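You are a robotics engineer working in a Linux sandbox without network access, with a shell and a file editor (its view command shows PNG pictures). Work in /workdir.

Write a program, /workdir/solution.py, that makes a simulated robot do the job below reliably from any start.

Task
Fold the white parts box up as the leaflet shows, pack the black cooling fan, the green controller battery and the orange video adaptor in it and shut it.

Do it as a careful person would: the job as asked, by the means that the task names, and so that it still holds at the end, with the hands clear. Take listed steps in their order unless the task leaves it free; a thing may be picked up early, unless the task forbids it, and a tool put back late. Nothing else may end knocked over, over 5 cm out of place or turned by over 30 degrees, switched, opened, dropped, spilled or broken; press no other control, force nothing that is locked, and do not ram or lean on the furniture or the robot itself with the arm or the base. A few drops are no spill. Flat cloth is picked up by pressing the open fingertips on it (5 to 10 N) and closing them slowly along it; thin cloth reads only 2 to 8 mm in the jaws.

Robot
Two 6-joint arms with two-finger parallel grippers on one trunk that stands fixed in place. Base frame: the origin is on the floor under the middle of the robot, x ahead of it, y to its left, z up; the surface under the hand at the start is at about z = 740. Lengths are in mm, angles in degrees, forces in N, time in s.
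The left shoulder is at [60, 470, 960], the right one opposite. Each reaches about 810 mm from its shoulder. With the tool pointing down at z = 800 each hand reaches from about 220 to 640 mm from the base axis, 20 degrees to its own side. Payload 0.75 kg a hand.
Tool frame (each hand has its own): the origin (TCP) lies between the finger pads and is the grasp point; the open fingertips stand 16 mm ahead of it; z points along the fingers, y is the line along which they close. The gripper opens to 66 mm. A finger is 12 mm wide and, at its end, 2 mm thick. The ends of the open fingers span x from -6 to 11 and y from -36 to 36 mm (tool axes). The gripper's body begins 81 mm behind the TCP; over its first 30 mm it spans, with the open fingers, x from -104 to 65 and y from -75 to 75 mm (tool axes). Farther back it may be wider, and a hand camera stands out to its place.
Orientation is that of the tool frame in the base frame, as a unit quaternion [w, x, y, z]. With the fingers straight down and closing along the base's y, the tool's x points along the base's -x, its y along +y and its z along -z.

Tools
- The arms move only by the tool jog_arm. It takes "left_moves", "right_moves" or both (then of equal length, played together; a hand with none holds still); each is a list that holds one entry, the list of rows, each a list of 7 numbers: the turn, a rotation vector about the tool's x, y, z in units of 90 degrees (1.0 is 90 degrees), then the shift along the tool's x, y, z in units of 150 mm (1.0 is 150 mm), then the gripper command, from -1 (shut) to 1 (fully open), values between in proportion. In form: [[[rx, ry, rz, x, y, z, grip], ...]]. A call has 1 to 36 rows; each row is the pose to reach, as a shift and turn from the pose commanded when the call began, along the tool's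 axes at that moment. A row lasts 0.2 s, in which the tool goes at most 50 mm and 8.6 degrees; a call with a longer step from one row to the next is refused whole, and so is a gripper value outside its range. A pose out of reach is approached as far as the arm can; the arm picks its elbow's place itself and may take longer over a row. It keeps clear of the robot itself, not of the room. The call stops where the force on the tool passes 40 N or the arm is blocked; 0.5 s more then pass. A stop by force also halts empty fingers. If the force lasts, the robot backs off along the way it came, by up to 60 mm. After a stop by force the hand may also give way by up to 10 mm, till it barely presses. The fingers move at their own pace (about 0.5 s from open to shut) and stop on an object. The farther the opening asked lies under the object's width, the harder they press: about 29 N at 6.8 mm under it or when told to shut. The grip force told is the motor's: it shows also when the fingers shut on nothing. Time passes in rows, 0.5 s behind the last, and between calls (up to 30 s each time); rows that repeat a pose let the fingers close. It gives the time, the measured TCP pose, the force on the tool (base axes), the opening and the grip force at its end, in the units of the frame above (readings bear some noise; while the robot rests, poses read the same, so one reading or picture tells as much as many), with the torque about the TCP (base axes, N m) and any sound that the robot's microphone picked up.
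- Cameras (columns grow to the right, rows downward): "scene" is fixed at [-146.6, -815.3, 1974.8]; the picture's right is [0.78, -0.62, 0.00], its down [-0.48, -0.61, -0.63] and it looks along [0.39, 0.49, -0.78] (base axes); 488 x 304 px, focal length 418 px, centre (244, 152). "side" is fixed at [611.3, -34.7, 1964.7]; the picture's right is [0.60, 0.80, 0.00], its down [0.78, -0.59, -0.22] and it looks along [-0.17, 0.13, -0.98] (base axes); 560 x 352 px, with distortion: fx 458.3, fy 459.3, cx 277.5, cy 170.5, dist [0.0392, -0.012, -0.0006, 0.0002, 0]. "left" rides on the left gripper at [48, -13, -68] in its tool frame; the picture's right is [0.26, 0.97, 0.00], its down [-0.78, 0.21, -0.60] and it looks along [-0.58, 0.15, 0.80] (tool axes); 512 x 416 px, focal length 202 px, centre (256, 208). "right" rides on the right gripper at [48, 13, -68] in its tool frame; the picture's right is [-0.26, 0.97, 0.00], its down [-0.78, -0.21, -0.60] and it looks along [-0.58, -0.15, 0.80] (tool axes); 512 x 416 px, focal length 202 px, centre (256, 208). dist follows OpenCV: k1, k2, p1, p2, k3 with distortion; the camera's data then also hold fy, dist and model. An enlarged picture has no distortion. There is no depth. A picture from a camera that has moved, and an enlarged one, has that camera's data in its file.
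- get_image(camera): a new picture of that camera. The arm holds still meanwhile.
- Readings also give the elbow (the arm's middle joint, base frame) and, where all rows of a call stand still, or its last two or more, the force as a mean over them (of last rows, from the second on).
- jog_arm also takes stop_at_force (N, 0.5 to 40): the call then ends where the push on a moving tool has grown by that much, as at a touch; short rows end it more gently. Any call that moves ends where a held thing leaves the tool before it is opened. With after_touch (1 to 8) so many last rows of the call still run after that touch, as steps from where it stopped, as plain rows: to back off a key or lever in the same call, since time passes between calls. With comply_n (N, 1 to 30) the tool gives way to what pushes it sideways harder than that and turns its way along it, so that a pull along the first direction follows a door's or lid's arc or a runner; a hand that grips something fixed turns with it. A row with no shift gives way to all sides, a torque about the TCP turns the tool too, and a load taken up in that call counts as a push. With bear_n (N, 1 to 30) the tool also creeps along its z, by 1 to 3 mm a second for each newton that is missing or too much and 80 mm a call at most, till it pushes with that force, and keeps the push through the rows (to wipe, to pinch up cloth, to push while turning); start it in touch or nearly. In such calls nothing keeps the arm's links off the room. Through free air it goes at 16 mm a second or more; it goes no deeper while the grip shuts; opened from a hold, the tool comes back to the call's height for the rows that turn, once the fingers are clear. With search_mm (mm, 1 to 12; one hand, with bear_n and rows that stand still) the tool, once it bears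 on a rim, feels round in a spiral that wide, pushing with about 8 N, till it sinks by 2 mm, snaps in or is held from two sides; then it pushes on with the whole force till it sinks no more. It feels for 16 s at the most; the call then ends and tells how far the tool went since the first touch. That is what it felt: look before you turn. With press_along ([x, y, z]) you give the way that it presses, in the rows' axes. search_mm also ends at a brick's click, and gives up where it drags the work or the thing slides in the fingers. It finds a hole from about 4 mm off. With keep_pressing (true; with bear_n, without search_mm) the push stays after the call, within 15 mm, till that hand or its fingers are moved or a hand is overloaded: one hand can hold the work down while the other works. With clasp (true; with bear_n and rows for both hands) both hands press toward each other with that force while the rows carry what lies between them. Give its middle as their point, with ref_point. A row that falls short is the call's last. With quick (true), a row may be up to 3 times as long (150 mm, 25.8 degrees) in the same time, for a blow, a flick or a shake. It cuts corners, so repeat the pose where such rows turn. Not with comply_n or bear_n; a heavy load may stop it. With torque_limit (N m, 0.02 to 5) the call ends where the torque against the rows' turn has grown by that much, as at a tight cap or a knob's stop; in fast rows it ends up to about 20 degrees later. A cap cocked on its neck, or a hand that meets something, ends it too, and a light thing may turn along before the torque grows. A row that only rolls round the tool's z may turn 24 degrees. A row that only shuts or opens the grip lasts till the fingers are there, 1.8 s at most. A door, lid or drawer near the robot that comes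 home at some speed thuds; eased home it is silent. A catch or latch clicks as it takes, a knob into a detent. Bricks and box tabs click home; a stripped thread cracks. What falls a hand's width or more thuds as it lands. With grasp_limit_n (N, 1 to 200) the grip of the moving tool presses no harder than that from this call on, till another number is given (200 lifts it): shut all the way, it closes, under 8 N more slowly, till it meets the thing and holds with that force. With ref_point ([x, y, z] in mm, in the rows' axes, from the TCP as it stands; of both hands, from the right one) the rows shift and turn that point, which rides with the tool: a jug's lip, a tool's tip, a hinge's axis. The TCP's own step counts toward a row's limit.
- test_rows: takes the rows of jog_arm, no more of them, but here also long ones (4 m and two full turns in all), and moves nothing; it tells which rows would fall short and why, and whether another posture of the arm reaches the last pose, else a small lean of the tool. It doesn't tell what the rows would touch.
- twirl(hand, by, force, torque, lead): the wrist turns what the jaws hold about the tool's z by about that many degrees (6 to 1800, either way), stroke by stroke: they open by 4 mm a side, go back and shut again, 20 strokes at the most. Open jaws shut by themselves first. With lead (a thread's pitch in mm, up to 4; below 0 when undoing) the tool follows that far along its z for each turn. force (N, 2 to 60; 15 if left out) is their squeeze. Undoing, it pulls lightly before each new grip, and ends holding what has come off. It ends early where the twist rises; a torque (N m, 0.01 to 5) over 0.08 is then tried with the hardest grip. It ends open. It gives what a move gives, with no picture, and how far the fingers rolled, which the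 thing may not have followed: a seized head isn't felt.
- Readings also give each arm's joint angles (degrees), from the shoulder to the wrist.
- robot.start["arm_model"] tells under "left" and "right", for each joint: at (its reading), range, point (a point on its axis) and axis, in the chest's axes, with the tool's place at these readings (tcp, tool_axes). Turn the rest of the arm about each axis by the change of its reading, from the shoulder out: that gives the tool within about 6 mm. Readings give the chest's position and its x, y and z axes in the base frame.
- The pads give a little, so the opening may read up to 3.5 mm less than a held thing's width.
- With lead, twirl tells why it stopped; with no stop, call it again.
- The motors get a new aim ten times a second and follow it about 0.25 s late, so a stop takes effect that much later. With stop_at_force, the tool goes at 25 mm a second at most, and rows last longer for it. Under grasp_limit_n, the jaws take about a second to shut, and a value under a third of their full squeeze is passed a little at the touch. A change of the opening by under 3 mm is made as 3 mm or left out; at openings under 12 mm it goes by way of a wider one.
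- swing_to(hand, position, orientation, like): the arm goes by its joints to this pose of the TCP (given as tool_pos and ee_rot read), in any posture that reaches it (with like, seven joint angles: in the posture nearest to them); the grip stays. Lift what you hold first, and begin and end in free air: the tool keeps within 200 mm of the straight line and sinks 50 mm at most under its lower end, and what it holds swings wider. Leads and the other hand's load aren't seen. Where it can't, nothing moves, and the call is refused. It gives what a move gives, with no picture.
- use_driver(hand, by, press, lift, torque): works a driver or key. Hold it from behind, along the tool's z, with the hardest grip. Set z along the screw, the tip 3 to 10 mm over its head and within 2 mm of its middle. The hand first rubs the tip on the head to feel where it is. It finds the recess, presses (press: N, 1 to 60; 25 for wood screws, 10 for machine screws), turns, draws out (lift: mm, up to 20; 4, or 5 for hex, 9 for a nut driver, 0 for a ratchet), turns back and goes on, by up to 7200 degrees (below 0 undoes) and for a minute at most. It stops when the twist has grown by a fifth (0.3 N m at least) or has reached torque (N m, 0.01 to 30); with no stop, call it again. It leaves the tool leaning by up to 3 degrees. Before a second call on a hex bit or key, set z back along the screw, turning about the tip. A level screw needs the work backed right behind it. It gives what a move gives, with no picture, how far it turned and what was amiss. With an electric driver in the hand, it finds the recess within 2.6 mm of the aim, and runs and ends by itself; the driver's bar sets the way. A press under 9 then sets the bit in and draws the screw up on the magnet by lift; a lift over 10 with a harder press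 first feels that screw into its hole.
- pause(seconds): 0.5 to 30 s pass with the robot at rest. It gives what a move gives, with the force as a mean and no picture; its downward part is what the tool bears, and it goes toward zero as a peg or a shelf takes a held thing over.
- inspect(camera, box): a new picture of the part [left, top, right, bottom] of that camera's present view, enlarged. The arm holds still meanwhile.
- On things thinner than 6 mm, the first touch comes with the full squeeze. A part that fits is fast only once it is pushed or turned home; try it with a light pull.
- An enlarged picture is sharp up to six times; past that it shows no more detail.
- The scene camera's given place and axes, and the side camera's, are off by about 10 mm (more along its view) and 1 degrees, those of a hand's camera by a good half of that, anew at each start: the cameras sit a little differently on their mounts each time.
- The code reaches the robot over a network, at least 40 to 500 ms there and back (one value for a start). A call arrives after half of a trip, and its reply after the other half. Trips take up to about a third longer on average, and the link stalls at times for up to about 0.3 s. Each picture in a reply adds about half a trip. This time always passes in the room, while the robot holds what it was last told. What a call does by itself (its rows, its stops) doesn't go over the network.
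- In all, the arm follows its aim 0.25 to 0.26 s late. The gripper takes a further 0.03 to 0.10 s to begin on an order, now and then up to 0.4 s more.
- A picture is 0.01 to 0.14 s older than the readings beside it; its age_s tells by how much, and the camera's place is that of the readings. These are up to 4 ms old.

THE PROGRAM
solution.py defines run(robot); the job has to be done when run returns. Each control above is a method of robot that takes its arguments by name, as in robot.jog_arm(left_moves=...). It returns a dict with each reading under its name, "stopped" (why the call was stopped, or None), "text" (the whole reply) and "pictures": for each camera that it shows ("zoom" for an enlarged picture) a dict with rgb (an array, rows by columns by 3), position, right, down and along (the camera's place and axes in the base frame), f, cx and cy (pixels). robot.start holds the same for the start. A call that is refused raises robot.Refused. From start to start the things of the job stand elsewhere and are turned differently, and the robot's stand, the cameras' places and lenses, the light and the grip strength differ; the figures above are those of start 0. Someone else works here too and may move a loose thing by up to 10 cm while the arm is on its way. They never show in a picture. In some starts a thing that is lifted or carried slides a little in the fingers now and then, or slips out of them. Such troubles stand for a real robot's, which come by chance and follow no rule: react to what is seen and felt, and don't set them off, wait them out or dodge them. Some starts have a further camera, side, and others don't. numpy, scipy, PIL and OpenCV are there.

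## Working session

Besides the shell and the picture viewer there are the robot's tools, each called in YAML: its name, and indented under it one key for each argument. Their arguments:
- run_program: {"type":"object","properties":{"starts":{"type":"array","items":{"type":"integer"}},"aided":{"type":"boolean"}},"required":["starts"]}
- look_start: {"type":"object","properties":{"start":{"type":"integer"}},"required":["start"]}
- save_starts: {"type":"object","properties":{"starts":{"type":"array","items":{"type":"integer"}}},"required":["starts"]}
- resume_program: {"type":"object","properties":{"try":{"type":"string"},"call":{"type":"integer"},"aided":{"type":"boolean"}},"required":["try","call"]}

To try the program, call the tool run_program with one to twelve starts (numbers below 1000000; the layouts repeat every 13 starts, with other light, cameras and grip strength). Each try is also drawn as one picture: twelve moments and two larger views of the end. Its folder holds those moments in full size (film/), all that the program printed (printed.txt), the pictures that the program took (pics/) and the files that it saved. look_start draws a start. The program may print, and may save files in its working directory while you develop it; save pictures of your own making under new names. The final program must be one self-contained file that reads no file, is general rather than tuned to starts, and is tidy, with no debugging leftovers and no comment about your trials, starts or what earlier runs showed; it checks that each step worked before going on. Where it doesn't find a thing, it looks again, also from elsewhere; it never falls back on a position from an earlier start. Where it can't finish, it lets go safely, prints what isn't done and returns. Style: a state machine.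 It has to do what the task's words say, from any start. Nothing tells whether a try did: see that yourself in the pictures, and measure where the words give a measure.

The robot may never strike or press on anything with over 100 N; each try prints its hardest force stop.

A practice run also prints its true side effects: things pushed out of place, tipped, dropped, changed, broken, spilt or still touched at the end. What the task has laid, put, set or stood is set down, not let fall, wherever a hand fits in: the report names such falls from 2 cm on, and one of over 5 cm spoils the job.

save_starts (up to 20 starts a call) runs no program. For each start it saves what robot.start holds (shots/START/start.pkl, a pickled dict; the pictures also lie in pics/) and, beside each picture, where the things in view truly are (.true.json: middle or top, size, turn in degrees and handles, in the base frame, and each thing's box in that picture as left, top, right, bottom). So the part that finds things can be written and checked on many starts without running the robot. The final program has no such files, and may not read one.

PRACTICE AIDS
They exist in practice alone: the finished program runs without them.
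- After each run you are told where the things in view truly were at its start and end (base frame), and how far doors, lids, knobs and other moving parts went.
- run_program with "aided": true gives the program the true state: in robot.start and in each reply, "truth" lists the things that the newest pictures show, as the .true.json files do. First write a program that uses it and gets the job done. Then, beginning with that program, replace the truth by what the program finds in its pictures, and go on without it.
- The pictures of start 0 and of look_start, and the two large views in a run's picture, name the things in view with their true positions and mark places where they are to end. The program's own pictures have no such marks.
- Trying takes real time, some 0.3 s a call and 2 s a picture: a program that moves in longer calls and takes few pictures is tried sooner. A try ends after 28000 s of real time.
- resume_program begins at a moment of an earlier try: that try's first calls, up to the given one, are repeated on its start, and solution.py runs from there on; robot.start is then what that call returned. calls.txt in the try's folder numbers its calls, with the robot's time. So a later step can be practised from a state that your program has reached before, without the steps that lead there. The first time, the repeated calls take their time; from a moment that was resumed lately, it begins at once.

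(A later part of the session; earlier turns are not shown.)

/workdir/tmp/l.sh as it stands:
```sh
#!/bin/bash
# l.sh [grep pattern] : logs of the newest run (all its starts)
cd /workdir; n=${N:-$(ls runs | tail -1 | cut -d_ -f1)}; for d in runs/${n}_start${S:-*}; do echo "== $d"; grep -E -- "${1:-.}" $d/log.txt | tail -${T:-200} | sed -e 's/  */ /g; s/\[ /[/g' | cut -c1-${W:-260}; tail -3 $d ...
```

```bash
cd /workdir && cat src/h_ears.py src/i_front.py; S=2 tmp/l.sh
```

```text
# ---------------------------------------------------------------- the ears

def finger_corners(side, heights):
    """The corners of one finger's cross-sections, from its tip, in the tool's axes."""
    return np.array([(x, side * y, -s) for s in heights
                     for x in (-5.2 - 0.324 * s, 5 + 0.213 * s) for y in (FLARE * s, 2 + 0.414 * s)])


def ear_steps(box, name, hand, goal):
    """The hand's poses and openings that sweep an ear in with one finger while the other pins the card. The hand
    leans at first, so that the fingertip pushes, low and far from the crease."""
    side, (u, v), box = PANELS[name][0], np.sign(PANELS[name][1]), box.placed(*box.middle[:2], box.yaw)
    pin, leaning, steps = box.at(30 * u, 101 * v, CARD), box.angle[side], []
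    corners = finger_corners(hand, (0, 18, 36))
    for angle in np.linspace(box.angle[name], goal, int((goal - box.angle[name]) / 7) + 2):
        box.angle[name], box.angle[side] = angle, np.interp(angle, (0, 40), (leaning, 88))
        R, t = box.frames()[name]
        outward, lean = unit(R[:, 2] * (-1, -1, 0)), np.interp(angle, (30, 110), (20, 0))
        along = 73.2 + np.interp(angle, (0, 60, 135), (38, 30, 33))
        face = tip = (R @ (92 * u, along * v, 0) + t) * (1, 1, 0) + Z * (pin[2] + 3)
        for _ in range(3):
            across = unit(tip - pin)
            axes = rot(across, -lean * u * v) @ frame(across * across[2] - Z, across * hand)
            sunk = ((face + corners @ axes.T - t) @ R[:, 2]).max()
            tip = face + outward * sunk / -(outward @ R[:, 2])
        opening = min(np.linalg.norm(tip - pin), OPEN)
        steps.append((pin + across * opening / 2 + Z * 5 * sin(lean), axes, opening))
    return steps


def ear_job(rig, name):
    def poses(hand):
        steps = ear_steps(rig.box.placed(0, 0, 0), name, hand, 146)
        return in_box_axes((tip + Z * lift, axes) for (tip, axes, _), lift in
                           ((steps[0], 80), (steps[0], 0), (steps[len(steps) // 2], 0), (steps[-1], 0), (steps[-1], 60)))

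    return [[Way(arm, hand, poses(hand)) for arm in rig.arms for hand in (1, -1)]]


def tuck_ear(rig, name, goal, later):
    """Folds an ear in so far that it rests where it should."""
    (arm, hand, *_), = stage(rig, ear_job(rig, name), later)
    rig.park(rig.other(arm))
    tip, axes, _ = ear_steps(rig.box, name, hand, goal)[0]
    hover(rig, arm, tip + Z * 80, axes)
    rig.log(f'--- {name} {arm.name} {hand} at {rig.box.angle[name]:.0f}')
    (tip, axes, opening), *steps = ear_steps(rig.box, name, hand, goal)
    rig.doubts = {PANELS[name][0]: (58, 92), name: (max(-10, rig.box.angle[name] - 10), 100)}
    aside = tip + axes[:, 1] * hand * 8
    path = Path(arm).to(aside + Z * 55, axes, grip=OPEN).to(aside + Z * 8, speed=70).to(tip + Z * 5, grip=opening + 2, rows=2)
    path.to(tip, speed=25).to(push=-17 * Z)
    for tip, axes, opening in steps:
        path.to(tip, axes, grip=opening)
    rig.play(path.wait(0.4))
    rig.log('swept', arm)
    rig.pause(2)
    path = Path(arm)
    for tip, axes, opening in reversed(steps[len(steps) * 2 // 5:-1]):
        path.to(tip, axes, grip=opening)
    rig.play(path.by(Z * 60, push=np.zeros(3)))
    rig.log('released', arm)
    rig.box.fold(name, 0.66 * (goal - 20))
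    survey(rig, arm)


# ---------------------------------------------------------------- rolling the inner wall in

def on_inner(angles, along):
    """The point (outward, height) on the inner wall so far from its crease, for these angles of the front wall, its
    top and the inner wall."""
    headings = np.cumsum(angles)
    ways = np.c_[cos(headings), sin(headings)]
    return (0, CARD / 2) + vec(LENGTHS['front'], LENGTHS['top'], along) @ ways + ways[2, ::-1] * (1, -1) * CARD / 2


def roll_steps(box, hand, lean):
    """The steps that roll the inner wall in. The outer finger pushes the front wall upright and holds it; the inner
    one takes the inner wall down behind the ears."""
    crease, steps = Crease(box, 'front', hand), []
    front, *rest = (box.angle[name] for name in ('front', 'top', 'inner'))

    def add(point, tilt, opening, inward=0.0, down=0.0):
        crease.lean = lean * np.interp(tilt, (-CRANK, 0), (0.4, 1))
        steps.append((*crease.pose(OUTER, crease.at(*point), tilt, opening), opening, -inward * crease.out - down * Z))

    def wall(angle):
        return vec(cos(angle), sin(angle)) * 38 + vec(sin(angle), 1 - cos(angle)) * CARD / 2

    for off in ((18, 45), (18, 0)):
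        add(wall(front) + off, -CRANK, OPEN)
    for share in np.linspace(0, 1, 4):
        add(wall(front + (93 - front) * share), -CRANK, OPEN, 7 * share, 2 * share)
    add(wall(93), -CRANK, 42, 7, 2)
    for share in np.linspace(0, 1, 11):
        angles = vec(90, *(rest + (vec(76, 104) - rest) * share))
        point, heading = on_inner(angles, 28), angles.sum()
        off = CARD / 2 + np.interp(heading, (175, 190, 205, 220), (0, 2, 2, 0))
        across = point - (off, 24)
        tilt = np.clip(np.degrees(np.arctan2(across[1], -across[0])), -2, CRANK)
        opening = -across[0] / cos(tilt)
        add((off, point[1] - opening * sin(tilt)), -tilt, opening - 1, np.interp(heading, (165, 185, 205, 230), (6, 0, 0, 5)), 7)
    return steps


def press(rig, arm, force, seconds):
    """Lets the robot itself creep down till it presses with that force."""
    down = (-Z @ arm.command[1]).tolist()
    rows = [[0] * 6 + [arm.grip / 33 - 1]] * int(5 * seconds)
    rig.call('jog_arm', **{arm.name + '_moves': [rows]}, bear_n=force, press_along=down)
    rig.log('pressed', arm)
    rig.restate(arm)
    arm.stay()


def bear(rig, arm, force):
    """Presses down till the motors read about that force."""
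    rig.go(arm, push=-force * Z)
    for _ in range(3):
        if abs(force - arm.force[2]) < 3:
            break
        arm.trim = arm.trim - arm.give(arm.goal_q)[:, 2] * np.clip(0.7 * (force - arm.force[2]), -8, 8)
        rig.go(arm)


def leaning(box, lean, hand):
    """The axes of a hand that closes across the box and leans toward the lid's side by that angle."""
    return box.axes @ frame(-Y * sin(lean) - Z * cos(lean), X * hand)


def pinning_ways(arm, v, leans, side):
    """The ways to hold the card down there with the shut fingers."""
    return [Way(arm, None, [(vec(0, v, CARD + 4 * sin(abs(lean)) + lift), leaning(Box(0, 0, 0), lean, hand)) for lift in (0, 70)], side)
            for lean in leans for hand in (1, -1)]


def hold_down(rig, way, force):
    arm, (tip, axes) = way.arm, way.poses[0]
    tip = rig.box.at(*tip)
    rig.reach(arm, tip + Z * 70, rig.box.axes @ axes)
    rig.play(Path(arm).to(tip + Z * 6, grip=0, speed=80).to(tip, speed=25))
    bear(rig, arm, force)
    rig.log('held', arm)


def let_up(rig, arm):
    arm.trim = np.zeros(6)
    rig.play(Path(arm).to(push=np.zeros(3)).by(Z * 70))


def follow(rig, arm, steps, **options):
    """Comes down by the first two steps, and goes through the others."""
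    (above, axes, opening, _), (beside, *_), *steps = steps
    rig.reach(arm, above, axes)
    rig.play(Path(arm).to(grip=opening).to(beside, speed=80))
    path = Path(arm)
    for tip, axes, opening, push in steps:
        path.to(tip, axes, grip=opening, push=push, rows=2 + int(abs(opening - path.grip) / 4))
    rig.play(path, **options)


def open_and_lift(rig, arm, crease):
    """Lets go of the rolled wall so that it can spring open freely if it has not caught."""
    wall = arm.at(crease.finger(OUTER, arm.opening))
    path = Path(arm).to(grip=arm.opening, push=np.zeros(3))
    path.to(*crease.pose(OUTER, wall + crease.out * 2, -8, OPEN), grip=OPEN, rows=8).wait(0.4)
    rig.play(path.by(Z * 22 + crease.out * 6).by(Z * 55 + crease.out * 14), grasp_limit_n=200)


def roll_job(rig):
    """The arm on the front wall's side rolls it, and the other one holds the lid down."""
    worker, box = rig.right if cos(rig.box.yaw) > 0 else rig.left, rig.box.placed(0, 0, 0)
    rolling = [Way(worker, (hand, lean), in_box_axes([steps[i] for i in (0, 1, 5, 10, 14, -1)]), -Y)
               for lean in (0, -15, 15, -30, 30) for hand in (-1, 1) for steps in [roll_steps(box, hand, lean)]]
    return [rolling, pinning_ways(rig.other(worker), 170, (0, 20, 35), Y)]


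def roll_wall(rig):
    """Rolls the inner wall in over the ears and presses it till its tabs click into the floor."""
    (arm, how, *_), holding = stage(rig, roll_job(rig))
    rig.log(f'--- roll {arm.name} {how}')
    rig.park(arm)
    hold_down(rig, holding, 17)
    hover(rig, arm, *roll_steps(rig.box, *how)[0][:2])
    crease, rig.clicks = Crease(rig.box, 'front', *how), 0
    rig.doubts = {'front': (40, 92), 'inner': (70, 182), 'side+': (74, 92), 'side-': (74, 92)}
    follow(rig, arm, roll_steps(rig.box, *how), grasp_limit_n=200)
    rig.play(Path(arm).to(grip=0).wait(0.6))
    rig.log('pinched', arm)
    rig.play(Path(arm).to(None, crease.axes(-5), rows=3).wait(0.2), grasp_limit_n=12)
    with contextlib.suppress(Stopped):
        rig.play(Path(arm).to(push=-12 * Z).wait(0.4).to(None, crease.axes(6), rows=8).wait(1), grasp_limit_n=200)
    rig.log('rocked', arm)
    open_and_lift(rig, arm, crease)
    for name in ('side+', 'side-', 'front', 'front ear+', 'front ear-'):
        rig.box.fold(name, 88)
    rig.box.fold('inner', 178)
    survey(rig, arm)
    for u, force in ((0, 19), (45, 22), (-45, 22), (0, 26)):
        if rig.clicks < 2 and rig.box.folded('inner') > 150:
            ridge = rig.box.at(u, -73.2, 51)
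            rig.reach(arm, ridge + Z * 35, crease.axes(0))
            rig.play(Path(arm).to(ridge + Z * 12, grip=0).wait(0.4).to(ridge, speed=25))
            for step in (12, force):
                press(rig, arm, step, 2)
            let_up(rig, arm)
    let_up(rig, holding.arm)
    rig.park(holding.arm)
    rig.doubts = {'inner': (rig.box.folded('inner') - 20, 182)}
    survey(rig, arm)
== runs/086_start2
2s STATE calibrate #2 cpu 1
143s misfit [0.6 0.8 0.6 1.6 0.9 0.7 1.3 1.1 0.9 0.7 0.7 0.8 0.5 0.6 0.5 0.6 0.5 0.7 1. 1.1] [-0.5 -0.6 0.1 1.1 -1.2 1.2 -0. 1.2 0.5 -0.2 0.7 0. 1.2 -0.2 0.9 -0.2 0. -0. ] [0. 0.1 0. 0.5 -1.8 0.5 -0.2 -0. -0.2 0.3 0.1 0. 1.5 0.1 1. 0.4 0.1 0. ]
151s see #59 n337 0.91 d[0.8 -0.6] 0.2 
151s shift [2.8 0.9 0.5]
151s STATE find_things #60 cpu 18
154s items #62 battery 3/-0 adaptor 6/0
155s items #64 battery 3/-1 adaptor 7/1
158s items #66 battery 3/-1 adaptor 5/1 fan 1/0
158s STATE gather #66 cpu 18
158s STATE fold_sides #66 cpu 18
158s #66 --- slide right push [0. 306. 3.2] to [543.4 269.9 177.7]: [539, 210, 741] 177 
167s see #68 hov n94 0.82 d[-0.3 -0.6] -0.0 
183s see #81 n384 0.95 d[0.7 -0.5] -0.6 
183s #81 --- slide left push [-139.6 44. 3.2] to [525.1 257. 176. ]: [546, 254, 742] 176 
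195s see #84 hov n40 1.00 d[-1.4 -1.1] -0.6 REJECTED []
200s see #86 n228 0.88 d[-0.1 0.4] -0.6 
222s see #98 n342 0.90 d[0.4 0. ] -0.2 
222s #98 --- slide right push [0. 306. 3.2] to [526.3 314.9 176.3]: [520, 255, 742] 176 
232s see #101 hov n100 0.85 d[1.9 -0.5] 0.1 
252s see #115 n401 0.94 d[0.2 -0.9] -0.8 
252s MISHAP the box cannot be brought to where it can be worked on
252s STATE fold_sides #115 cpu 32
262s see #118 n343 0.93 d[0.7 -0.5] -0.8 
262s MISHAP the box cannot be brought to where it can be worked on
262s STATE fold_sides #118 cpu 35
267s see #120 n275 0.90 d[0.4 0.2] -0.7 
267s MISHAP the box cannot be brought to where it can be worked on
267s STATE fold_sides #120 cpu 39
272s see #122 n267 0.91 d[0. -0.2] -0.7 
272s MISHAP the box cannot be brought to where it can be worked on
272s STATE fold_sides #122 cpu 42
278s see #124 n326 0.94 d[-0.6 -0.3] -0.6 
278s MISHAP the box cannot be brought to where it can be worked on
278s STATE fold_sides #124 cpu 46
282s see #126 n399 0.95 d[0.2 -0.7] -0.9 
282s MISHAP the box cannot be brought to where it can be worked on
282s STATE fold_sides #126 cpu 49
286s see #128 n321 0.93 d[0.4 -0.3] -0.8 
286s MISHAP the box cannot be brought to where it can be worked on
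Not done: stopped while folding the sides up: dev stop
```

```bash
cd /workdir && S=0 T=330 W=200 tmp/l.sh | grep -v "hov n" | cut -c1-200 | tail -230
```

```text
200s #83 closed: [418, 224, 741] 10 | l e[-0.4 2.2 0.1] F[-2 2 10] w60.0 g8.4
205s planned [58.4 41.8 54.4] inside 16.4
205s A inside 8.5 z 4.4 tilt 41.8
205s #84 cranked: [422, 230, 741] 10 side-=25 | l e[5.2 8.3 -7.4] F[-5 1 2] w29.9 g0.2
208s #85 released: [422, 230, 741] 9 | l e[-0.9 0.3 -0.8] F[1 -1 -5] w66.0 g0.1
212s see #87 n433 0.93 d[0.1 -0.8] 0.6 side-=25-0 
212s STATE fold_sides #87 cpu 20
216s #89 --- side- left 1 at 25: [422, 230, 741] 9 
219s #91 nudged: [425, 231, 742] 10 | l e[-0.3 0.3 0. ] F[-6 4 3] w66.0 g0.1
219s A inside 26.0 z 5.9 tilt -0.1
227s #94 closed: [426, 231, 741] 10 | l e[1. -0. -0.1] F[-1 1 20] w65.3 g6.8
234s planned [96.7 42. 45.2] inside 27.6
234s A inside 9.1 z 11.2 tilt 41.9
234s #95 cranked: [432, 235, 741] 10 side-=130 | l e[4.8 6.9 -6.8] F[0 -2 7] w2.4 g9.9
238s #96 released: [439, 236, 741] 10 side-=70 | l e[0.7 -0.9 0.4] F[1 1 -6] w65.6 g0.0
241s see #98 n360 0.82 d[-0.5 -0.6] 0.0 side-=70-0 
241s STATE fold_sides #98 cpu 23
245s #100 --- side- left 1 at 70: [439, 236, 741] 10 
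248s #102 nudged: [441, 236, 741] 10 | l e[-1.5 -0.1 0.6] F[-5 4 3] w58.7 g0.0
248s A inside 45.4 z 6.4 tilt 0.0
256s planned 146 inside 45.0 w 26.1
256s #105 folded: [444, 237, 741] 10 side-=140 front ear-=-12 back ear-=-12 | l e[-1.8 0.8 -0.2] F[-13 2 15] w25.3 g3.3
256s A inside 40.2 z 3.6 tilt 42.6
262s #107 released: [446, 238, 742] 10 side-=81 | l e[0.7 -0.4 0.1] F[1 0 -6] w66.0 g0.1
265s see #109 n399 0.83 d[1.4 -0.6] 0.6 side-=81-1 
265s STATE fold_sides #109 cpu 24
265s #109 --- slide left pinch [-90.5 0. 25.6] to [420. 240. 10.]: [446, 238, 742] 10 
282s see #116 n300 0.91 d[0.6 0.1] 0.3 side-=82-0 
287s #118 --- side+ left 1 at 0: [416, 249, 741] 11 
293s level -1.0 -1.0 gap 0.1
298s #123 closed: [418, 250, 741] 11 | l e[0.4 0.3 -0.1] F[4 -2 20] w61.2 g9.2
303s planned [60. 41.7 54.9] inside 17.6
303s A inside 12.6 z 3.8 tilt 41.6
303s #124 cranked: [413, 250, 741] 11 side+=58 | l e[-2.9 0.3 -1.2] F[7 2 21] w51.7 g7.9
306s #125 released: [407, 250, 742] 11 side+=28 | l e[0.1 -0.4 -0.3] F[0 -1 -6] w66.0 g0.1
311s see #127 n356 0.85 d[0.6 0.2] 0.7 side+=28-0 
311s STATE fold_sides #127 cpu 28
317s #129 --- side+ left 1 at 28: [407, 250, 742] 11 
320s #131 nudged: [404, 250, 741] 11 | l e[0.3 1.7 0. ] F[12 -5 -5] w66.0 g0.2
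320s A inside 26.7 z 5.8 tilt 0.0
328s #134 closed: [403, 250, 741] 11 | l e[-0.5 0.8 -0. ] F[-2 1 22] w64.9 g5.8
336s planned [104.4 42. 40.8] inside 28.7
336s A inside 25.6 z 3.8 tilt 41.3
336s #135 cranked: [403, 249, 741] 11 side+=139 front ear+=-10 back ear+=-10 | l e[-9. -2. -7.9] F[3 3 16] w16.8 g5.6
339s #136 released: [399, 250, 741] 11 side+=78 | l e[-0.6 0.2 0.1] F[2 -1 -6] w65.6 g0.1
343s see #138 n460 0.87 d[-0.1 -0.4] 0.0 side+=78-1 
343s STATE fold_sides #138 cpu 31
343s STATE tuck_ears #138 cpu 31
348s #140 --- back ear- left -1 at 0: [399, 250, 741] 11 
357s #142 swept: [400, 251, 741] 13 back ear-=138 | l e[1. 2.6 -1. ] F[-3 5 18] w50.5 g0.0
364s #144 released: [398, 248, 742] 13 side-=69 back ear-=78 | l e[0.1 0. 0.7] F[0 0 -6] w35.4 g0.1
368s see #147 n305 0.82 d[-0.2 -0.2] 0.4 side-=69-0 back ear-=78-0 
368s STATE tuck_ears #147 cpu 34
373s #149 --- back ear- left -1 at 78: [398, 248, 742] 13 
379s #150 swept: [399, 248, 741] 14 side-=79 back ear-=135 | l e[1.1 4.7 -1.2] F[-5 5 22] w50.5 g0.0
384s #152 released: [395, 243, 742] 14 side-=71 back ear-=79 | l e[1.4 -0.5 -0.3] F[0 0 -6] w27.9 g0.0
388s see #155 n376 0.86 d[1.3 -1.5] 0.7 side-=71-1 back ear-=79-0 
388s STATE tuck_ears #155 cpu 37
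393s #157 --- back ear+ left 1 at 0: [395, 243, 742] 14 
402s #159 swept: [395, 244, 741] 14 back ear+=135 | l e[-4. 1.9 -1.6] F[-8 2 21] w50.3 g0.1
409s #161 released: [395, 243, 742] 14 side+=64 back ear+=77 | l e[-0.5 0.4 1. ] F[1 0 -6] w35.0 g0.1
414s see #164 n434 0.89 d[0.2 -0.3] 0.7 side+=64-0 back ear+=77-0 
414s STATE tuck_ears #164 cpu 40
419s #166 --- back ear+ left 1 at 76: [395, 243, 742] 14 
425s #167 swept: [385, 236, 741] 13 side+=70 back ear+=136 | l e[-4.5 1.6 -1.7] F[-8 3 20] w51.2 g0.1
430s #169 released: [388, 234, 742] 14 side+=66 back ear+=80 | l e[1.8 -0.9 -0.1] F[2 0 -6] w26.9 g0.2
435s see #172 n379 0.85 d[0.8 0.5] 0.0 side+=66-1 back ear+=80-1 
435s STATE tuck_ears #172 cpu 43
441s #174 --- front ear- left -1 at 1: [388, 234, 742] 14 
451s #176 swept: [388, 234, 741] 14 side-=84 front ear-=131 | l e[-0.2 -0.6 -0.9] F[3 -4 10] w43.2 g0.1
457s #178 released: [386, 238, 742] 13 side-=77 front ear-=74 | l e[-0.8 -0.6 -0.1] F[1 -2 -5] w34.7 g0.1
464s see #181 n415 0.83 d[-0.2 -0.2] 0.8 side-=77-1 front ear-=74-0 
464s STATE tuck_ears #181 cpu 46
464s #181 --- slide left pinch [96.6 0. 23.7] to [375. 255. -5.]: [386, 238, 742] 13 
484s see #188 n492 0.85 d[-0.1 0.5] 0.7 side+=79-1 
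489s #190 --- front ear+ left 1 at -0: [382, 263, 742] -4 side+=79
498s #192 swept: [382, 262, 741] -3 side+=82 front ear+=127 | l e[-2.9 -0.4 -0.9] F[6 -6 12] w42.7 g0.0
505s #194 released: [382, 266, 742] -4 side+=73 front ear+=72 | l e[0.3 -2.1 1. ] F[1 -1 -6] w33.7 g0.0
511s see #197 n460 0.89 d[0.8 -0. ] 0.5 side+=73-1 front ear+=72+1 
511s STATE tuck_ears #197 cpu 54
511s STATE crease_inner #197 cpu 54
521s #199 --- inner left -1 at 0: [382, 266, 742] -4 
527s level -1.0 -0.9 gap 0.0
529s #204 drawn: [382, 268, 742] -4 | l e[0.2 2.5 -0.4] F[-4 6 12] w46.6 g1.4
529s A inside 4.1 z 1.7 tilt -3.5
535s #205 closed: [382, 268, 742] -4 | l e[0.1 0.3 -0.1] F[1 -3 22] w42.2 g8.7
540s planned [46. 41.6 42. ] inside 0.5
540s A inside -0.8 z 4.1 tilt 41.7
540s #206 cranked: [382, 268, 742] -4 top=4 inner=42 | l e[-0.4 0.1 -0.5] F[8 -9 20] w40.3 g8.4
543s #207 released: [380, 271, 742] -4 inner=18 | l e[0.3 -0.4 -0.3] F[1 -1 -6] w66.0 g0.1
547s see #209 n463 0.87 d[1.5 0.2] 0.4 inner=17-3 
547s STATE crease_inner #209 cpu 57
551s #211 --- inner left -1 at 14: [380, 271, 742] -4 
554s #213 nudged: [380, 275, 742] -4 | l e[-2.4 0.2 -2.9] F[3 -6 -7] w45.1 g0.1
554s A inside 3.7 z 2.9 tilt -0.1
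562s #216 closed: [380, 275, 742] -4 | l e[-1. 0.3 -0.1] F[-3 3 23] w44.2 g6.5
570s planned [59.6 42. 43. ] inside 4.7
570s A inside 3.2 z 3.9 tilt 42.2
570s #217 cranked: [380, 275, 742] -4 inner=58 | l e[-0.1 0.3 -0.6] F[3 -7 22] w41.3 g6.0
573s #218 released: [379, 278, 742] -4 inner=29 | l e[0.8 0.2 1.1] F[1 -1 -6] w66.0 g0.1
580s see #220 n427 0.84 d[0.9 -0.1] 0.2 inner=30-1 
580s STATE crease_inner #220 cpu 59
588s #222 --- inner left -1 at 28: [379, 278, 742] -4 
591s #224 nudged: [379, 280, 742] -4 | l e[-1.2 -1.4 -0.9] F[6 -7 -7] w40.5 g0.0
591s A inside 4.0 z 4.9 tilt -0.0
599s #227 closed: [379, 280, 742] -4 | l e[0.5 0.2 -0. ] F[0 1 24] w39.6 g6.0
606s planned [76.3 42. 37.3] inside 5.0
606s A inside 3.4 z 3.8 tilt 42.1
606s #228 cranked: [379, 280, 742] -4 inner=72 | l e[0.1 0.2 -0.8] F[2 -6 20] w35.5 g5.8
609s #229 released: [379, 281, 742] -4 inner=39 | l e[0.8 -1. -0.2] F[1 -1 -6] w66.0 g0.1
612s see #231 n449 0.84 d[1.3 1.1] 0.1 inner=40-2 
612s STATE crease_inner #231 cpu 61
615s #233 --- inner left -1 at 38: [379, 281, 742] -4 
619s #235 nudged: [379, 284, 742] -4 | l e[-0.5 -0.7 0.1] F[6 -9 -6] w35.9 g0.1
619s A inside 4.3 z 5.9 tilt -0.0
626s planned 105 inside 3.5 w 7.5
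626s #238 folded: [379, 284, 741] -4 top=9 inner=98 | l e[-0.2 0.6 0.5] F[5 -6 16] w6.3 g0.0
626s A inside 4.4 z 3.0 tilt 23.9
630s #240 released: [379, 291, 742] -4 inner=54 | l e[1. -2.2 -0.5] F[1 -1 -6] w65.6 g0.1
635s see #242 n408 0.82 d[1. 0.2] 0.4 inner=54-1 
635s STATE crease_inner #242 cpu 65
642s #244 --- inner left -1 at 53: [379, 291, 742] -4 
645s #246 nudged: [379, 294, 742] -4 | l e[-0.1 -1.3 -0.4] F[7 -8 -5] w65.8 g0.1
645s A inside 41.9 z 5.3 tilt 0.1
653s planned 146 inside 41.9 w 24.3
653s #249 folded: [379, 295, 742] -4 front ear+=85 front ear-=85 top=77 inner=80 | l e[-1. 0.6 -1.5] F[2 -2 23] w21.1 g0.1
653s A inside 40.3 z 3.7 tilt 42.0
659s #251 released: [378, 296, 742] -4 front ear+=72 front ear-=74 front=2 top=41 inner=54 | l e[-0.4 -0.8 0.8] F[1 0 -7] w65.5 g0.0
661s see #253 n446 0.75 d[1.9 0.1] 0.3 inner=95-0 
661s STATE crease_inner #253 cpu 67
661s STATE fold_front #253 cpu 67
664s #255 --- front left -1 at 1: [378, 296, 742] -4 
672s level -1.1 -1.1 gap 0.1
677s #261 closed: [378, 296, 741] -4 | l e[-1.2 0.7 -0. ] F[-2 3 23] w64.6 g8.7
684s planned [56.9 41.7 58.4] inside 14.5
684s A inside 11.3 z 4.0 tilt 42.0
684s #262 cranked: [378, 299, 741] -4 front ear+=96 front ear-=91 front=55 top=64 inner=40 | l e[-0.8 1.4 -1.5] F[2 -8 20] w53.2 g7.8
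687s #263 released: [377, 302, 742] -5 front ear+=72 front ear-=74 front=26 top=41 inner=47 | l e[-0. -2.2 -0.7] F[1 -2 -6] w64.4 g0.0
690s see #265 n575 0.83 d[1.4 1.5] 0.7 front=26+2 inner=88-2 
690s STATE fold_front #265 cpu 73
694s #267 --- front left -1 at 28: [377, 302, 742] -5 
698s #269 nudged: [377, 305, 742] -5 | l e[-0.4 -1.8 -1.2] F[6 -7 -6] w64.4 g0.1
698s A inside 22.5 z 4.6 tilt -0.0
706s #272 closed: [378, 305, 741] -5 front=38 | l e[0.7 4. -0.5] F[-3 3 26] w55.9 g5.2
715s planned [86.1 42. 44.3] inside 16.3
715s A inside 19.4 z 4.3 tilt 41.9
715s #273 cranked: [377, 308, 741] -5 side+=57 side-=57 front ear+=152 front ear-=152 front=112 top=27 inner=42 | l e[-0.3 6.6 -5.6] F[5 -5 14] w27.0 g6.8
718s #274 released: [376, 309, 742] -5 side+=62 side-=65 front ear+=88 front ear-=88 front=63 top=33 | l e[0.2 -0.6 1. ] F[0 0 -5] w66.0 g0.0
722s see #276 n260 0.85 d[3. 2.4] 0.6 side+=62+8 front ear+=88-16 front ear-=88-14 front=63+1 inner=76-1 WRONG
722s STATE fold_front #276 cpu 87
722s STATE roll_in #276 cpu 87
722s #276 --- slide left pinch [94.9 0. 24.4] to [375. 105. 10.]: [376, 309, 742] -5 
742s see #280 n438 0.81 d[1.5 0.9] 0.5 front ear+=88-13 front=63+7 inner=76-7 WRONG
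764s see #286 n520 0.80 d[-1.5 0.7] -0.2 side+=79-0 front ear-=88-14 front=63+4 inner=76-5 WRONG
764s #286 --- roll right (-1, -30): [381, 116, 742] 11 side+=79
776s #289 held: [381, 116, 741] 11 | l e[0.1 -0.1 -1.1] F[1 0 18] w0.0 g23.1
794s #296 pinched: [384, 119, 741] 12 side-=81 front ear+=127 front ear-=125 front=94 top=45 | r e[-1.8 21.5 33.8] F[4 7 18] w0.0 g21.0 || e[1.1 3.1 -1.1] F[0 2 21]
799s #298 rocked: [384, 119, 741] 12 side-=84 top=50 | r e[-1.7 20.6 32.1] F[-5 -9 27] w0.0 g20.9 || e[1.1 3. -1.1] F[-1 2 20]
807s see #301 n299 0.80 d[0.5 1.9] -0.1 side+=79-1 side-=82+0 front ear+=128-40 front=63+2 inner=95-2 WRONG
817s see #305 n292 0.79 d[0.4 0.7] 0.0 inner=95-2 
817s STATE roll_in #305 cpu 101
817s #305 --- roll right (-1, -30): [384, 119, 742] 12 side-=82 front ear+=88 front ear-=88 front=63 top=41 inner=54
832s #311 held: [384, 119, 742] 12 | l e[0.4 0.6 -1.1] F[1 0 17] w0.0 g22.7
849s #318 pinched: [386, 121, 741] 12 side-=88 front ear+=90 front ear-=90 front=90 top=62 inner=118 | r e[-1.1 3.8 7.7] F[1 -1 7] w8.2 g27.6 || e[0.6 2.2 -1.2] F[-1 0 18]
855s #320 rocked: [386, 121, 741] 12 top=72 inner=108 | r e[-0.8 3.8 6. ] F[-5 -9 18] w8.8 g28.9 || e[0.6 2.1 -1.1] F[-1 1 18]
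867s see #323 n352 0.61 d[-0.4 2. ] 0.6 side+=79-0 side-=82-0 front=63-1 inner=103+2 REJECTED ['side-']
887s see #326 n202 0.49 d[8.4 23.5] 0.4 side+=79+11 side-=82-11 front=63+27 inner=103+76 REJECTED ['front', 'inner', 'side+']
905s see #328 n293 0.79 d[-0.6 2.8] 0.6 side+=79-1 side-=82+0 front=63-0 inner=103+1 
917s see #332 n269 0.80 d[0.3 2.3] 0.7 inner=103+1 
917s STATE roll_in #332 cpu 139
917s #332 --- roll right (-1, -30): [385, 122, 742] 12 side-=82 front ear+=85 front ear-=88 front=63 top=38 inner=64
930s #336 held: [385, 122, 742] 12 | l e[-1.3 1.3 -0.9] F[0 1 17] w0.0 g22.3
947s #343 pinched: [388, 125, 741] 13 side-=88 front ear+=90 front ear-=90 front=91 top=60 inner=120 | r e[-2.4 3.7 7.9] F[-2 -7 7] w8.0 g28.8 || e[-0.6 3.7 -1.2] F[0 2 20]
953s #345 rocked: [388, 125, 741] 13 top=71 inner=109 | r e[-2. 3.7 6.1] F[-6 -10 19] w8.8 g29.2 || e[-0.6 3.7 -1.3] F[0 2 20]
959s see #348 n247 0.73 d[-1.3 1.7] 0.4 side+=79+3 side-=82+2 front=64-0 inner=104-0 REJECTED ['side-']
979s see #350 n329 0.79 d[-1.2 1.2] 0.2 side+=79-0 side-=82-0 front=64-1 inner=104-2 
993s see #354 n230 0.72 d[-0.6 1.3] -0.1 inner=104-2 REJECTED []
1001s see #356 n328 0.74 d[-0.6 0.3] -0.1 inner=104-2 
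1001s STATE roll_in #356 cpu 175
1001s #356 --- slide left pinch [91.4 0. 25.4] to [375. 105. 10.]: [388, 125, 742] 13 side-=82 front ear+=85 front ear-=88 front=63 top=38 inner=66
1028s see #364 n394 0.84 d[-0.7 0.5] -0.1 side+=79-1 
1028s #364 --- roll right (-1, -30): [377, 115, 741] 11 front ear+=88
1036s #367 held: [377, 115, 741] 11 | l e[-1.2 1.8 -0.9] F[0 -1 19] w0.0 g23.2
1054s #374 pinched: [379, 118, 741] 11 side-=88 front ear+=90 front ear-=90 front=91 top=58 inner=121 | r e[-1.7 3.1 9.1] F[-1 -6 9] w7.8 g29.3 || e[-0.9 4.1 -1.1] F[-1 1 19]
1060s #376 rocked: [379, 118, 741] 11 top=68 inner=112 | r e[-1.3 3.2 7.2] F[-6 -11 20] w8.7 g28.5 || e[-0.8 4.1 -1.1] F[0 1 18]
 !! #377 stopped in row 3 (left hand): the force on the tool passed its limit at 40 N F[2.1 -1.9 -0.4] [-1.3 -2.5 0.1]
1064s MISHAP stopped in row 3 (left hand): the force on the tool passed its limit at 40 N (the readings are from after the stop); the commanded pose is now the measured one
1064s STATE roll_in #380 cpu 178
1081s see #390 n28 0.07 d[162.6 500. ] 30.4 side+=86+0 side-=86+6 front=86-0 inner=134-15 REJECTED ['front', 'inner', 'side+', 'side-']
1094s see #392 n27 0.06 d[144.5 505.7] -19.0 side+=86-6 side-=86-2 front=86-19 inner=134-21 REJECTED ['front', 'inner', 'side+', 'side-']
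1110s see #394 n25 0.04 d[-23.1 723.7] 4.5 side+=86-12 side-=86+6 front=86-34 inner=133+49 REJECTED ['front', 'inner', 'side+', 'side-']
1122s see #396 n5 0.01 d[-52.3 480.6] -1.5 side+=86+4 side-=86+6 front=86-46 inner=133-63 REJECTED ['front', 'inner', 'side+', 'side-']
1140s see #398 n47 0.10 d[-78. 473.7] -8.4 side+=86+1 side-=86-12 front=86+6 inner=133+45 REJECTED ['front', 'inner', 'side+', 'side-']
1140s MISHAP the box does not show as it should
1140s STATE roll_in #398 cpu 239
1158s see #400 n59 0.13 d[121.3 468.3] 8.5 side+=86-18 side-=86+5 front=86-12 inner=133-31 REJECTED ['front', 'inner', 'side+', 'side-']
1175s see #402 n56 0.11 d[139. 577.3] -1.9 side+=86-25 side-=86+6 front=86-30 inner=133-67 REJECTED ['front', 'inner', 'side+', 'side-']
1194s see #404 n1 0.00 d[4.9 621.1] 14.8 side+=86+6 side-=86+6 front=86-32 inner=133-7 REJECTED ['front', 'inner', 'side+', 'side-']
1213s see #406 n30 0.06 d[120.8 507.2] 42.2 side+=86-4 side-=86-5 front=86-17 inner=133+35 REJECTED ['front', 'inner', 'side+', 'side-']
1229s see #408 n81 0.13 d[137.7 473.7] -2.2 side+=86-10 side-=86-5 front=86-18 inner=133-31 REJECTED ['front', 'inner', 'side+', 'side-']
1229s MISHAP the box does not show as it should
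1229s STATE roll_in #408 cpu 307
1244s see #410 n4 0.01 d[8.6 570.8] 14.9 side+=86-8 side-=86-5 front=85-21 inner=133-30 REJECTED ['front', 'inner', 'side+', 'side-']
1265s see #412 n18 0.04 d[-51.4 478.2] -5.1 side+=86+6 side-=86-12 front=85-8 inner=133+10 REJECTED ['front', 'inner', 'side+', 'side-']
1286s see #415 n21 0.05 d[-83.3 520.6] -14.1 side+=86-3 side-=86-12 front=85-7 inner=133-5 REJECTED ['front', 'inner', 'side+', 'side-']
1299s see #417 n4 0.01 d[-44.9 602.5] -3.3 side+=86-12 side-=86-12 front=85-19 inner=133-3 REJECTED ['front', 'inner', 'side+', 'side-']
1318s see #419 n32 0.06 d[145.4 503.9] 29.3 side+=86-14 side-=86-2 front=85+4 inner=133+47 REJECTED ['front', 'inner', 'side+', 'side-']
1318s MISHAP the box does not show as it should
1318s STATE roll_in #419 cpu 369
1331s see #421 n55 0.14 d[112.8 473.8] -0.6 side+=86-19 side-=86+4 front=85-14 inner=133-27 REJECTED ['front', 'inner', 'side+', 'side-']
1345s see #423 n23 0.05 d[73.3 478.6] 22.5 side+=86+6 side-=86-13 front=85+9 inner=132-8 REJECTED ['front', 'inner', 'side+', 'side-']
1357s see #425 n43 0.12 d[-67.2 725.3] -0.7 side+=86-8 side-=86-0 front=85-21 inner=132-30 REJECTED ['front', 'inner', 'side+', 'side-']
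1371s see #427 n28 0.06 d[-10.7 724.2] -0.7 side+=86-8 side-=86-5 front=85-21 inner=132-30 REJECTED ['front', 'inner', 'side+', 'side-']
1387s see #429 n35 0.07 d[165.1 476.5] 9.0 side+=86-5 side-=86-7 front=85-0 inner=132-1 REJECTED ['front', 'inner', 'side+', 'side-']
1387s MISHAP the box does not show as it should
1387s STATE roll_in #429 cpu 430
1406s see #431 n29 0.07 d[83.8 491.8] 31.9 side+=86-17 side-=86+6 front=85+11 inner=132+11 REJECTED ['front', 'inner', 'side+', 'side-']
1417s see #433 n60 0.12 d[160.1 528.8] -18.0 side+=86+14 side-=86+6 front=85-23 inner=132-52 REJECTED ['front', 'inner', 'side+', 'side-']
1433s see #435 n28 0.06 d[-63.6 515.6] -6.6 side+=86+7 side-=86-14 front=85-25 inner=132+39 REJECTED ['front', 'inner', 'side+', 'side-']
1449s see #437 n31 0.07 d[145.2 466.7] 10.8 side+=86-6 side-=86-2 front=85-6 inner=132-27 REJECTED ['front', 'inner', 'side+', 'side-']
1461s see #439 n49 0.09 d[153.1 500.5] -20.5 side+=86-3 side-=86-3 front=85-20 inner=132-30 REJECTED ['front', 'inner', 'side+', 'side-']
1461s MISHAP the box does not show as it should
1461s STATE roll_in #439 cpu 486
1478s see #441 n8 0.02 d[-80.4 632.3] -14.8 side+=86+6 side-=86-13 front=85-27 inner=132-6 REJECTED ['front', 'inner', 'side+', 'side-']
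1496s see #443 n40 0.08 d[125.5 516.7] 33.3 side+=86+1 side-=86-6 front=85+4 inner=131+42 REJECTED ['front', 'inner', 'side+', 'side-']
1512s see #445 n32 0.07 d[131.5 493.4] 3.1 side+=86-16 side-=86-5 front=85-11 inner=131-30 REJECTED ['front', 'inner', 'side+', 'side-']
1524s see #447 n14 0.03 d[108.3 533.6] 33.5 side+=86+4 side-=86+9 front=85-20 inner=131+9 REJECTED ['front', 'inner', 'side+', 'side-']
1541s see #449 n45 0.08 d[144.4 490.3] 0.5 side+=86-25 side-=86-6 front=85+8 inner=131+43 REJECTED ['front', 'inner', 'side+', 'side-']
1541s MISHAP the box does not show as it should
Not done: stopped while rolling the inner wall in: dev stop
```

```bash
cd /workdir && for s in 4 9; do S=$s T=400 W=230 tmp/l.sh | grep -v "hov n" | awk '/STATE fold_front/{f=1} f' | grep -E "^==|---|pinched|rocked|pressed|cranked|folded|MISHAP|!!|WRONG|REJ|STATE roll" | cut -c1-220 | head -48; echo; done
```

```text
776s #312 --- front left 1 at 0: [346, 236, 742] -171 
792s #319 cranked: [347, 227, 741] -172 side-=74 front ear-=73 front=36 top=56 inner=51 | l e[-0.5 -1. -3.3] F[-3 8 13] w46.2 g9.3
810s #324 --- front left 1 at 18: [347, 227, 742] -172 
830s #330 cranked: [347, 224, 741] -172 side+=73 front ear+=93 front ear-=93 front=73 top=44 inner=44 | l e[0.4 -0.6 -1.4] F[-4 8 16] w50.5 g5.4
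848s #335 --- front left 1 at 42: [349, 208, 742] -171 
858s #340 folded: [349, 205, 741] -171 front ear+=108 front ear-=106 front=92 top=27 | l e[-0.2 0.2 -0.6] F[-5 10 21] w43.2 g0.1
869s STATE roll_in #344 cpu 97
869s #344 --- roll left (1, 0): [349, 204, 742] -171 
 !! #354 stopped in row 28 (left hand): the force on the tool passed its limit at 51 N F[-0.3 1.6 4.2] [3.1 1.6 1.8]
897s MISHAP stopped in row 28 (left hand): the force on the tool passed its limit at 51 N (the readings are from after the stop); the commanded pose is now the measured one
897s STATE roll_in #357 cpu 97
915s see #367 n488 0.87 d[-0.5 1.1] 0.7 side+=78-2 side-=79-0 front ear+=79-9 front ear-=79-12 front=52+4 inner=88-4 WRONG
915s #367 --- roll left (1, 0): [353, 204, 742] -172 side+=78 side-=79 front ear+=79 front ear-=79 front=52 top=33 inner=55
945s #378 pinched: [355, 205, 741] -172 side-=88 front ear+=90 front ear-=90 front=91 top=60 inner=120 | l e[-1.2 0.2 0.9] F[-3 6 17] w8.1 g31.6 || e[0.4 1.4 1. ] F[-1 -2 19]
950s #380 rocked: [355, 205, 741] -172 top=62 inner=117 | l e[-1.1 0.5 -0.5] F[-3 3 16] w8.6 g31.3 || e[0.4 1.4 1. ] F[0 -1 19]
957s see #383 n392 0.76 d[-0.1 0.5] 0.7 side+=79-1 side-=88-7 front ear+=79+8 front ear-=81+6 front=52-6 inner=101+7 REJECTED ['side+']
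967s see #385 n533 0.89 d[0.2 1. ] 0.9 side+=79-0 side-=88-7 front ear+=79+8 front ear-=81+10 WRONG
978s see #389 n427 0.88 d[0.5 1. ] 0.8 front ear+=79+7 front ear-=81+10 inner=101+1 WRONG
978s STATE roll_in #389 cpu 115
978s #389 --- roll left (1, 0): [355, 205, 742] -172 side-=82 front ear+=79 front ear-=81 front=52 top=33 inner=68
 !! #400 stopped in row 2 (left hand): the held thing left the tool; F[-1.4 0.4 0.1] [2.6 2. 1.4]
1011s #405 pinched: [356, 206, 741] -171 side+=88 front ear+=90 front ear-=90 front=91 top=59 inner=121 | l e[-2. -2.2 -1.6] F[0 2 9] w8.1 g31.8 || e[-0.7 2. 1.3] F[-1 -3 16]
1017s #407 rocked: [356, 206, 741] -171 top=62 inner=117 | l e[-2. -1.3 -2.4] F[-2 2 9] w8.6 g31.8 || e[-0.9 2.3 1. ] F[-1 -2 15]
1027s see #410 n345 0.64 d[0.2 0.4] 0.0 side+=88-9 side-=82+1 front ear+=79+6 front ear-=81+5 front=52+29 inner=102+83 REJECTED ['side-']
1057s STATE roll_in #416 cpu 139
1057s #416 --- roll left (1, 0): [356, 206, 742] -171 side+=79 front ear+=79 front ear-=81 front=52 top=33 inner=69
 !! #427 stopped in row 2 (left hand): the held thing left the tool; F[1.3 -0.3 2. ] [1. 1.3 3.5]
1093s #432 pinched: [357, 206, 741] -171 side-=88 front ear+=90 front ear-=90 front=91 top=60 inner=120 | l e[-0.5 -0. -0.9] F[-1 4 9] w8.1 g30.3 || e[0.6 1.4 0.9] F[1 0 18]
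1099s #434 rocked: [357, 206, 741] -171 top=62 inner=117 | l e[-0.9 0.8 -1.9] F[-4 4 11] w8.6 g32.0 || e[0.5 1.3 0.9] F[0 -1 17]
1109s see #437 n384 0.79 d[0.8 -0.3] 0.1 side+=79-0 side-=88-7 front ear+=79+9 front ear-=81+9 front=52-1 inner=102+0 REJECTED ['side-']
1116s see #439 n471 0.85 d[-0.4 0.1] 0.1 side-=82-0 front ear+=79+9 front ear-=81+9 WRONG
1128s STATE roll_in #443 cpu 152
1128s #443 --- roll left (1, 0): [357, 206, 742] -171 side-=82 front ear+=79 front ear-=81 front=52 top=33 inner=69
1162s #454 pinched: [358, 206, 741] -172 side-=88 front ear+=90 front ear-=90 front=90 top=61 inner=119 | l e[-0.5 -1.5 1.1] F[-2 3 17] w8.4 g12.2 || e[0.7 0.7 1.1] F[-2 -3 20]
1168s #456 rocked: [358, 206, 741] -172 top=63 inner=117 | l e[-0.5 -1. 0. ] F[-5 2 16] w8.6 g32.1 || e[0.7 0.8 1.1] F[-2 -3 20]
1175s see #459 n481 0.79 d[0.1 0.8] 1.0 side+=79-0 side-=88-7 front ear+=79+9 front ear-=81+9 front=52-2 inner=102+1 WRONG
1192s see #463 n364 0.86 d[-0.3 0.6] 1.1 front ear+=79+10 front ear-=81+9 inner=102+1 WRONG
1192s STATE roll_in #463 cpu 166
1192s #463 --- roll left (1, 0): [358, 206, 742] -172 side-=82 front ear+=79 front ear-=81 front=52 top=33 inner=70
1225s #474 pinched: [359, 206, 741] -172 side-=88 front ear+=90 front ear-=90 front=91 top=60 inner=119 | l e[-1. -1.4 -1.2] F[0 2 6] w8.4 g11.4 || e[1.9 1.2 1.1] F[0 0 19]
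1230s #476 rocked: [359, 206, 741] -171 top=62 inner=117 | l e[-1.8 -1. -2.3] F[-4 2 7] w8.6 g32.4 || e[1.7 1.4 1.1] F[1 0 19]
1240s see #479 n456 0.69 d[0.4 0.2] 0.2 side+=79-0 side-=82-1 front ear+=79+10 front ear-=81+7 front=52+30 inner=102+82 REJECTED ['front', 'inner']
1255s see #481 n443 0.77 d[0.1 -0.4] 0.1 side+=79-1 side-=82-1 front ear+=79+12 front ear-=81+7 front=52-3 inner=102+4 WRONG
1270s see #485 n487 0.79 d[-0.4 0.6] 0.1 front ear+=79+9 front ear-=81+7 inner=102+0 WRONG
1270s STATE roll_in #485 cpu 190

892s #371 --- front left 1 at 0: [367, 247, 742] 174 
911s #378 cranked: [364, 234, 741] 175 side+=77 side-=67 front ear-=78 front=34 top=59 inner=47 | l e[-3.1 -2.9 -4.1] F[1 3 10] w45.9 g8.7
924s #383 --- front left 1 at 20: [364, 234, 741] 175 
943s #389 cranked: [364, 230, 741] 175 side+=74 side-=69 front ear+=99 front ear-=107 front=79 top=45 inner=40 | l e[0.2 -0.8 -1.4] F[-1 7 16] w48.5 g5.2
951s STATE roll_in #392 cpu 121
951s #392 --- roll left (1, 0): [363, 230, 741] 175 
 !! #402 stopped in row 28 (left hand): the force on the tool passed its limit at 46 N F[0.3 1.3 1.8] [3.7 6. 1.6]
978s MISHAP stopped in row 28 (left hand): the force on the tool passed its limit at 46 N (the readings are from after the stop); the commanded pose is now the measured one
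978s STATE roll_in #405 cpu 121
996s see #415 n205 0.64 d[-0.6 13.2] -0.2 side+=79-1 side-=77-2 front ear+=78-9 front ear-=77-7 front=51-9 inner=89+2 REJECTED ['side+', 'side-']
1017s #417 --- roll left (1, 0): [366, 230, 742] 174 side+=79 side-=77 front ear+=78 front ear-=77 front=51 top=37 inner=51
1051s #430 pinched: [367, 231, 741] 174 side-=88 front ear+=90 front ear-=90 front=90 top=67 inner=113 | l e[0.1 -0.8 -1.1] F[2 3 13] w8.1 g32.5 || e[-0.3 -0.1 0.2] F[-1 -1 16]
1057s #432 rocked: [367, 232, 741] 174 top=70 inner=110 | l e[-0.7 0.1 -1.9] F[-4 2 7] w8.9 g32.8 || e[-0.6 0.1 0.2] F[0 -2 15]
1064s see #435 n432 0.79 d[-0.8 1.1] 0.1 side+=79-0 side-=77-1 front ear+=79+10 front ear-=78+10 front=52-2 inner=101+3 REJECTED ['side+']
1073s see #437 n489 0.83 d[1.2 1.1] 0.1 side+=80-1 front ear-=78+12 WRONG
1085s see #441 n437 0.73 d[-0.2 1. ] 0.1 front ear-=78+15 inner=101-1 WRONG
1095s see #443 n363 0.75 d[0.5 0.6] 0.3 front ear-=78+18 inner=101-1 WRONG
1095s STATE roll_in #443 cpu 171
1095s #443 --- roll left (1, 0): [366, 231, 742] 174 side-=77 front ear+=79 front ear-=78 front=52 top=37 inner=64
1128s #454 pinched: [367, 231, 741] 174 front ear+=90 front ear-=90 front=91 top=60 inner=120 | l e[-0.2 -0.8 1. ] F[-3 5 18] w8.1 g32.4 || e[0.6 0.3 0.2] F[0 1 20]
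1133s #456 rocked: [367, 231, 741] 174 top=67 inner=113 | l e[0.1 -0.4 -0.2] F[-4 4 14] w8.9 g33.0 || e[0.5 0.3 0.2] F[1 1 20]
1142s see #459 n495 0.87 d[-0.1 1.4] 0.2 side+=80-0 side-=86-10 front ear+=79+11 front ear-=78+12 front=52-0 inner=103+0 WRONG
1153s see #463 n568 0.83 d[0.7 1.3] -0.0 front ear+=79+11 front ear-=78+12 inner=103-0 WRONG
1153s STATE roll_in #463 cpu 178
1153s #463 --- roll left (1, 0): [367, 231, 741] 174 front ear+=79 front ear-=78 front=52 top=36 inner=66
1183s #475 pinched: [368, 232, 741] 174 side-=88 front ear+=90 front ear-=90 front=91 top=60 inner=120 | l e[-1.7 0.2 0.5] F[-1 5 16] w8.1 g32.5 || e[-0.1 -1.6 0.1] F[-2 -4 20]
1189s #477 rocked: [368, 232, 741] 174 top=66 inner=114 | l e[-1.5 0.7 -0.9] F[-6 3 11] w8.9 g33.8 || e[-0.1 -1.4 0.1] F[-2 -5 20]
1198s see #480 n387 0.83 d[-0.1 0.8] -0.2 side+=80-1 side-=88+5 front ear+=79+14 front ear-=78+11 front=52-2 inner=103+1 REJECTED ['side-']
1213s see #482 n324 0.83 d[0. 1.] 0.0 side-=77-1 front ear+=79+14 front ear-=78+10 WRONG
1224s see #486 n400 0.81 d[-0.1 0.3] 0.0 front ear-=78+14 inner=103-0 WRONG
1224s STATE roll_in #486 cpu 195
1224s #486 --- roll left (1, 0): [369, 233, 741] 174 side-=77 front ear+=79 front ear-=78 front=52 top=36 inner=67
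1252s #498 pinched: [370, 233, 741] 174 front ear+=90 front ear-=90 front=91 top=60 inner=120 | l e[-0.2 0.1 0. ] F[0 3 13] w8.1 g32.9 || e[1.1 0.1 0.2] F[0 1 17]
1258s #500 rocked: [370, 233, 741] 174 top=66 inner=114 | l e[-0.2 0.5 -1.3] F[-3 2 10] w8.9 g32.9 || e[1.1 0.2 0.3] F[0 0 19]
1265s see #503 n451 0.73 d[-0.1 0.4] -0.1 side+=80-1 side-=77-0 front ear+=79+11 front ear-=78+15 front=52-16 inner=104+65 WRONG
1285s see #505 n402 0.88 d[0.2 1.7] -0.2 side+=79+0 side-=77-1 front ear+=79+11 front ear-=78+15 front=52-2 inner=104+5 WRONG
1297s see #509 n480 0.84 d[0.7 1.4] -0.4 front ear+=79+14 front ear-=78+16 inner=104-0 WRONG
1297s STATE roll_in #509 cpu 221
1297s #509 --- roll left (1, 0): [370, 233, 742] 174 front ear+=79 front ear-=78 front=52 top=36 inner=67
1328s #521 pinched: [371, 233, 741] 174 front ear+=90 front ear-=90 front=91 top=60 inner=119 | l e[0.3 0.6 0.9] F[-1 5 18] w8.5 g13.8 || e[0.3 0.3 0.3] F[1 1 19]
1333s #523 rocked: [371, 233, 741] 174 top=62 | l e[0.5 1.2 -0.4] F[-2 2 13] w8.9 g32.5 || e[0.2 0.3 0.4] F[0 1 18]
1340s see #526 n512 0.86 d[0. 1.1] -0.6 side+=79-1 side-=77-0 front ear+=79+10 front ear-=78+7 front=52-3 inner=103+3 WRONG
1355s see #530 n482 0.84 d[-0.4 0.8] -0.5 front ear+=79+13 front ear-=78+7 inner=103+1 WRONG
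1355s STATE roll_in #530 cpu 233
```

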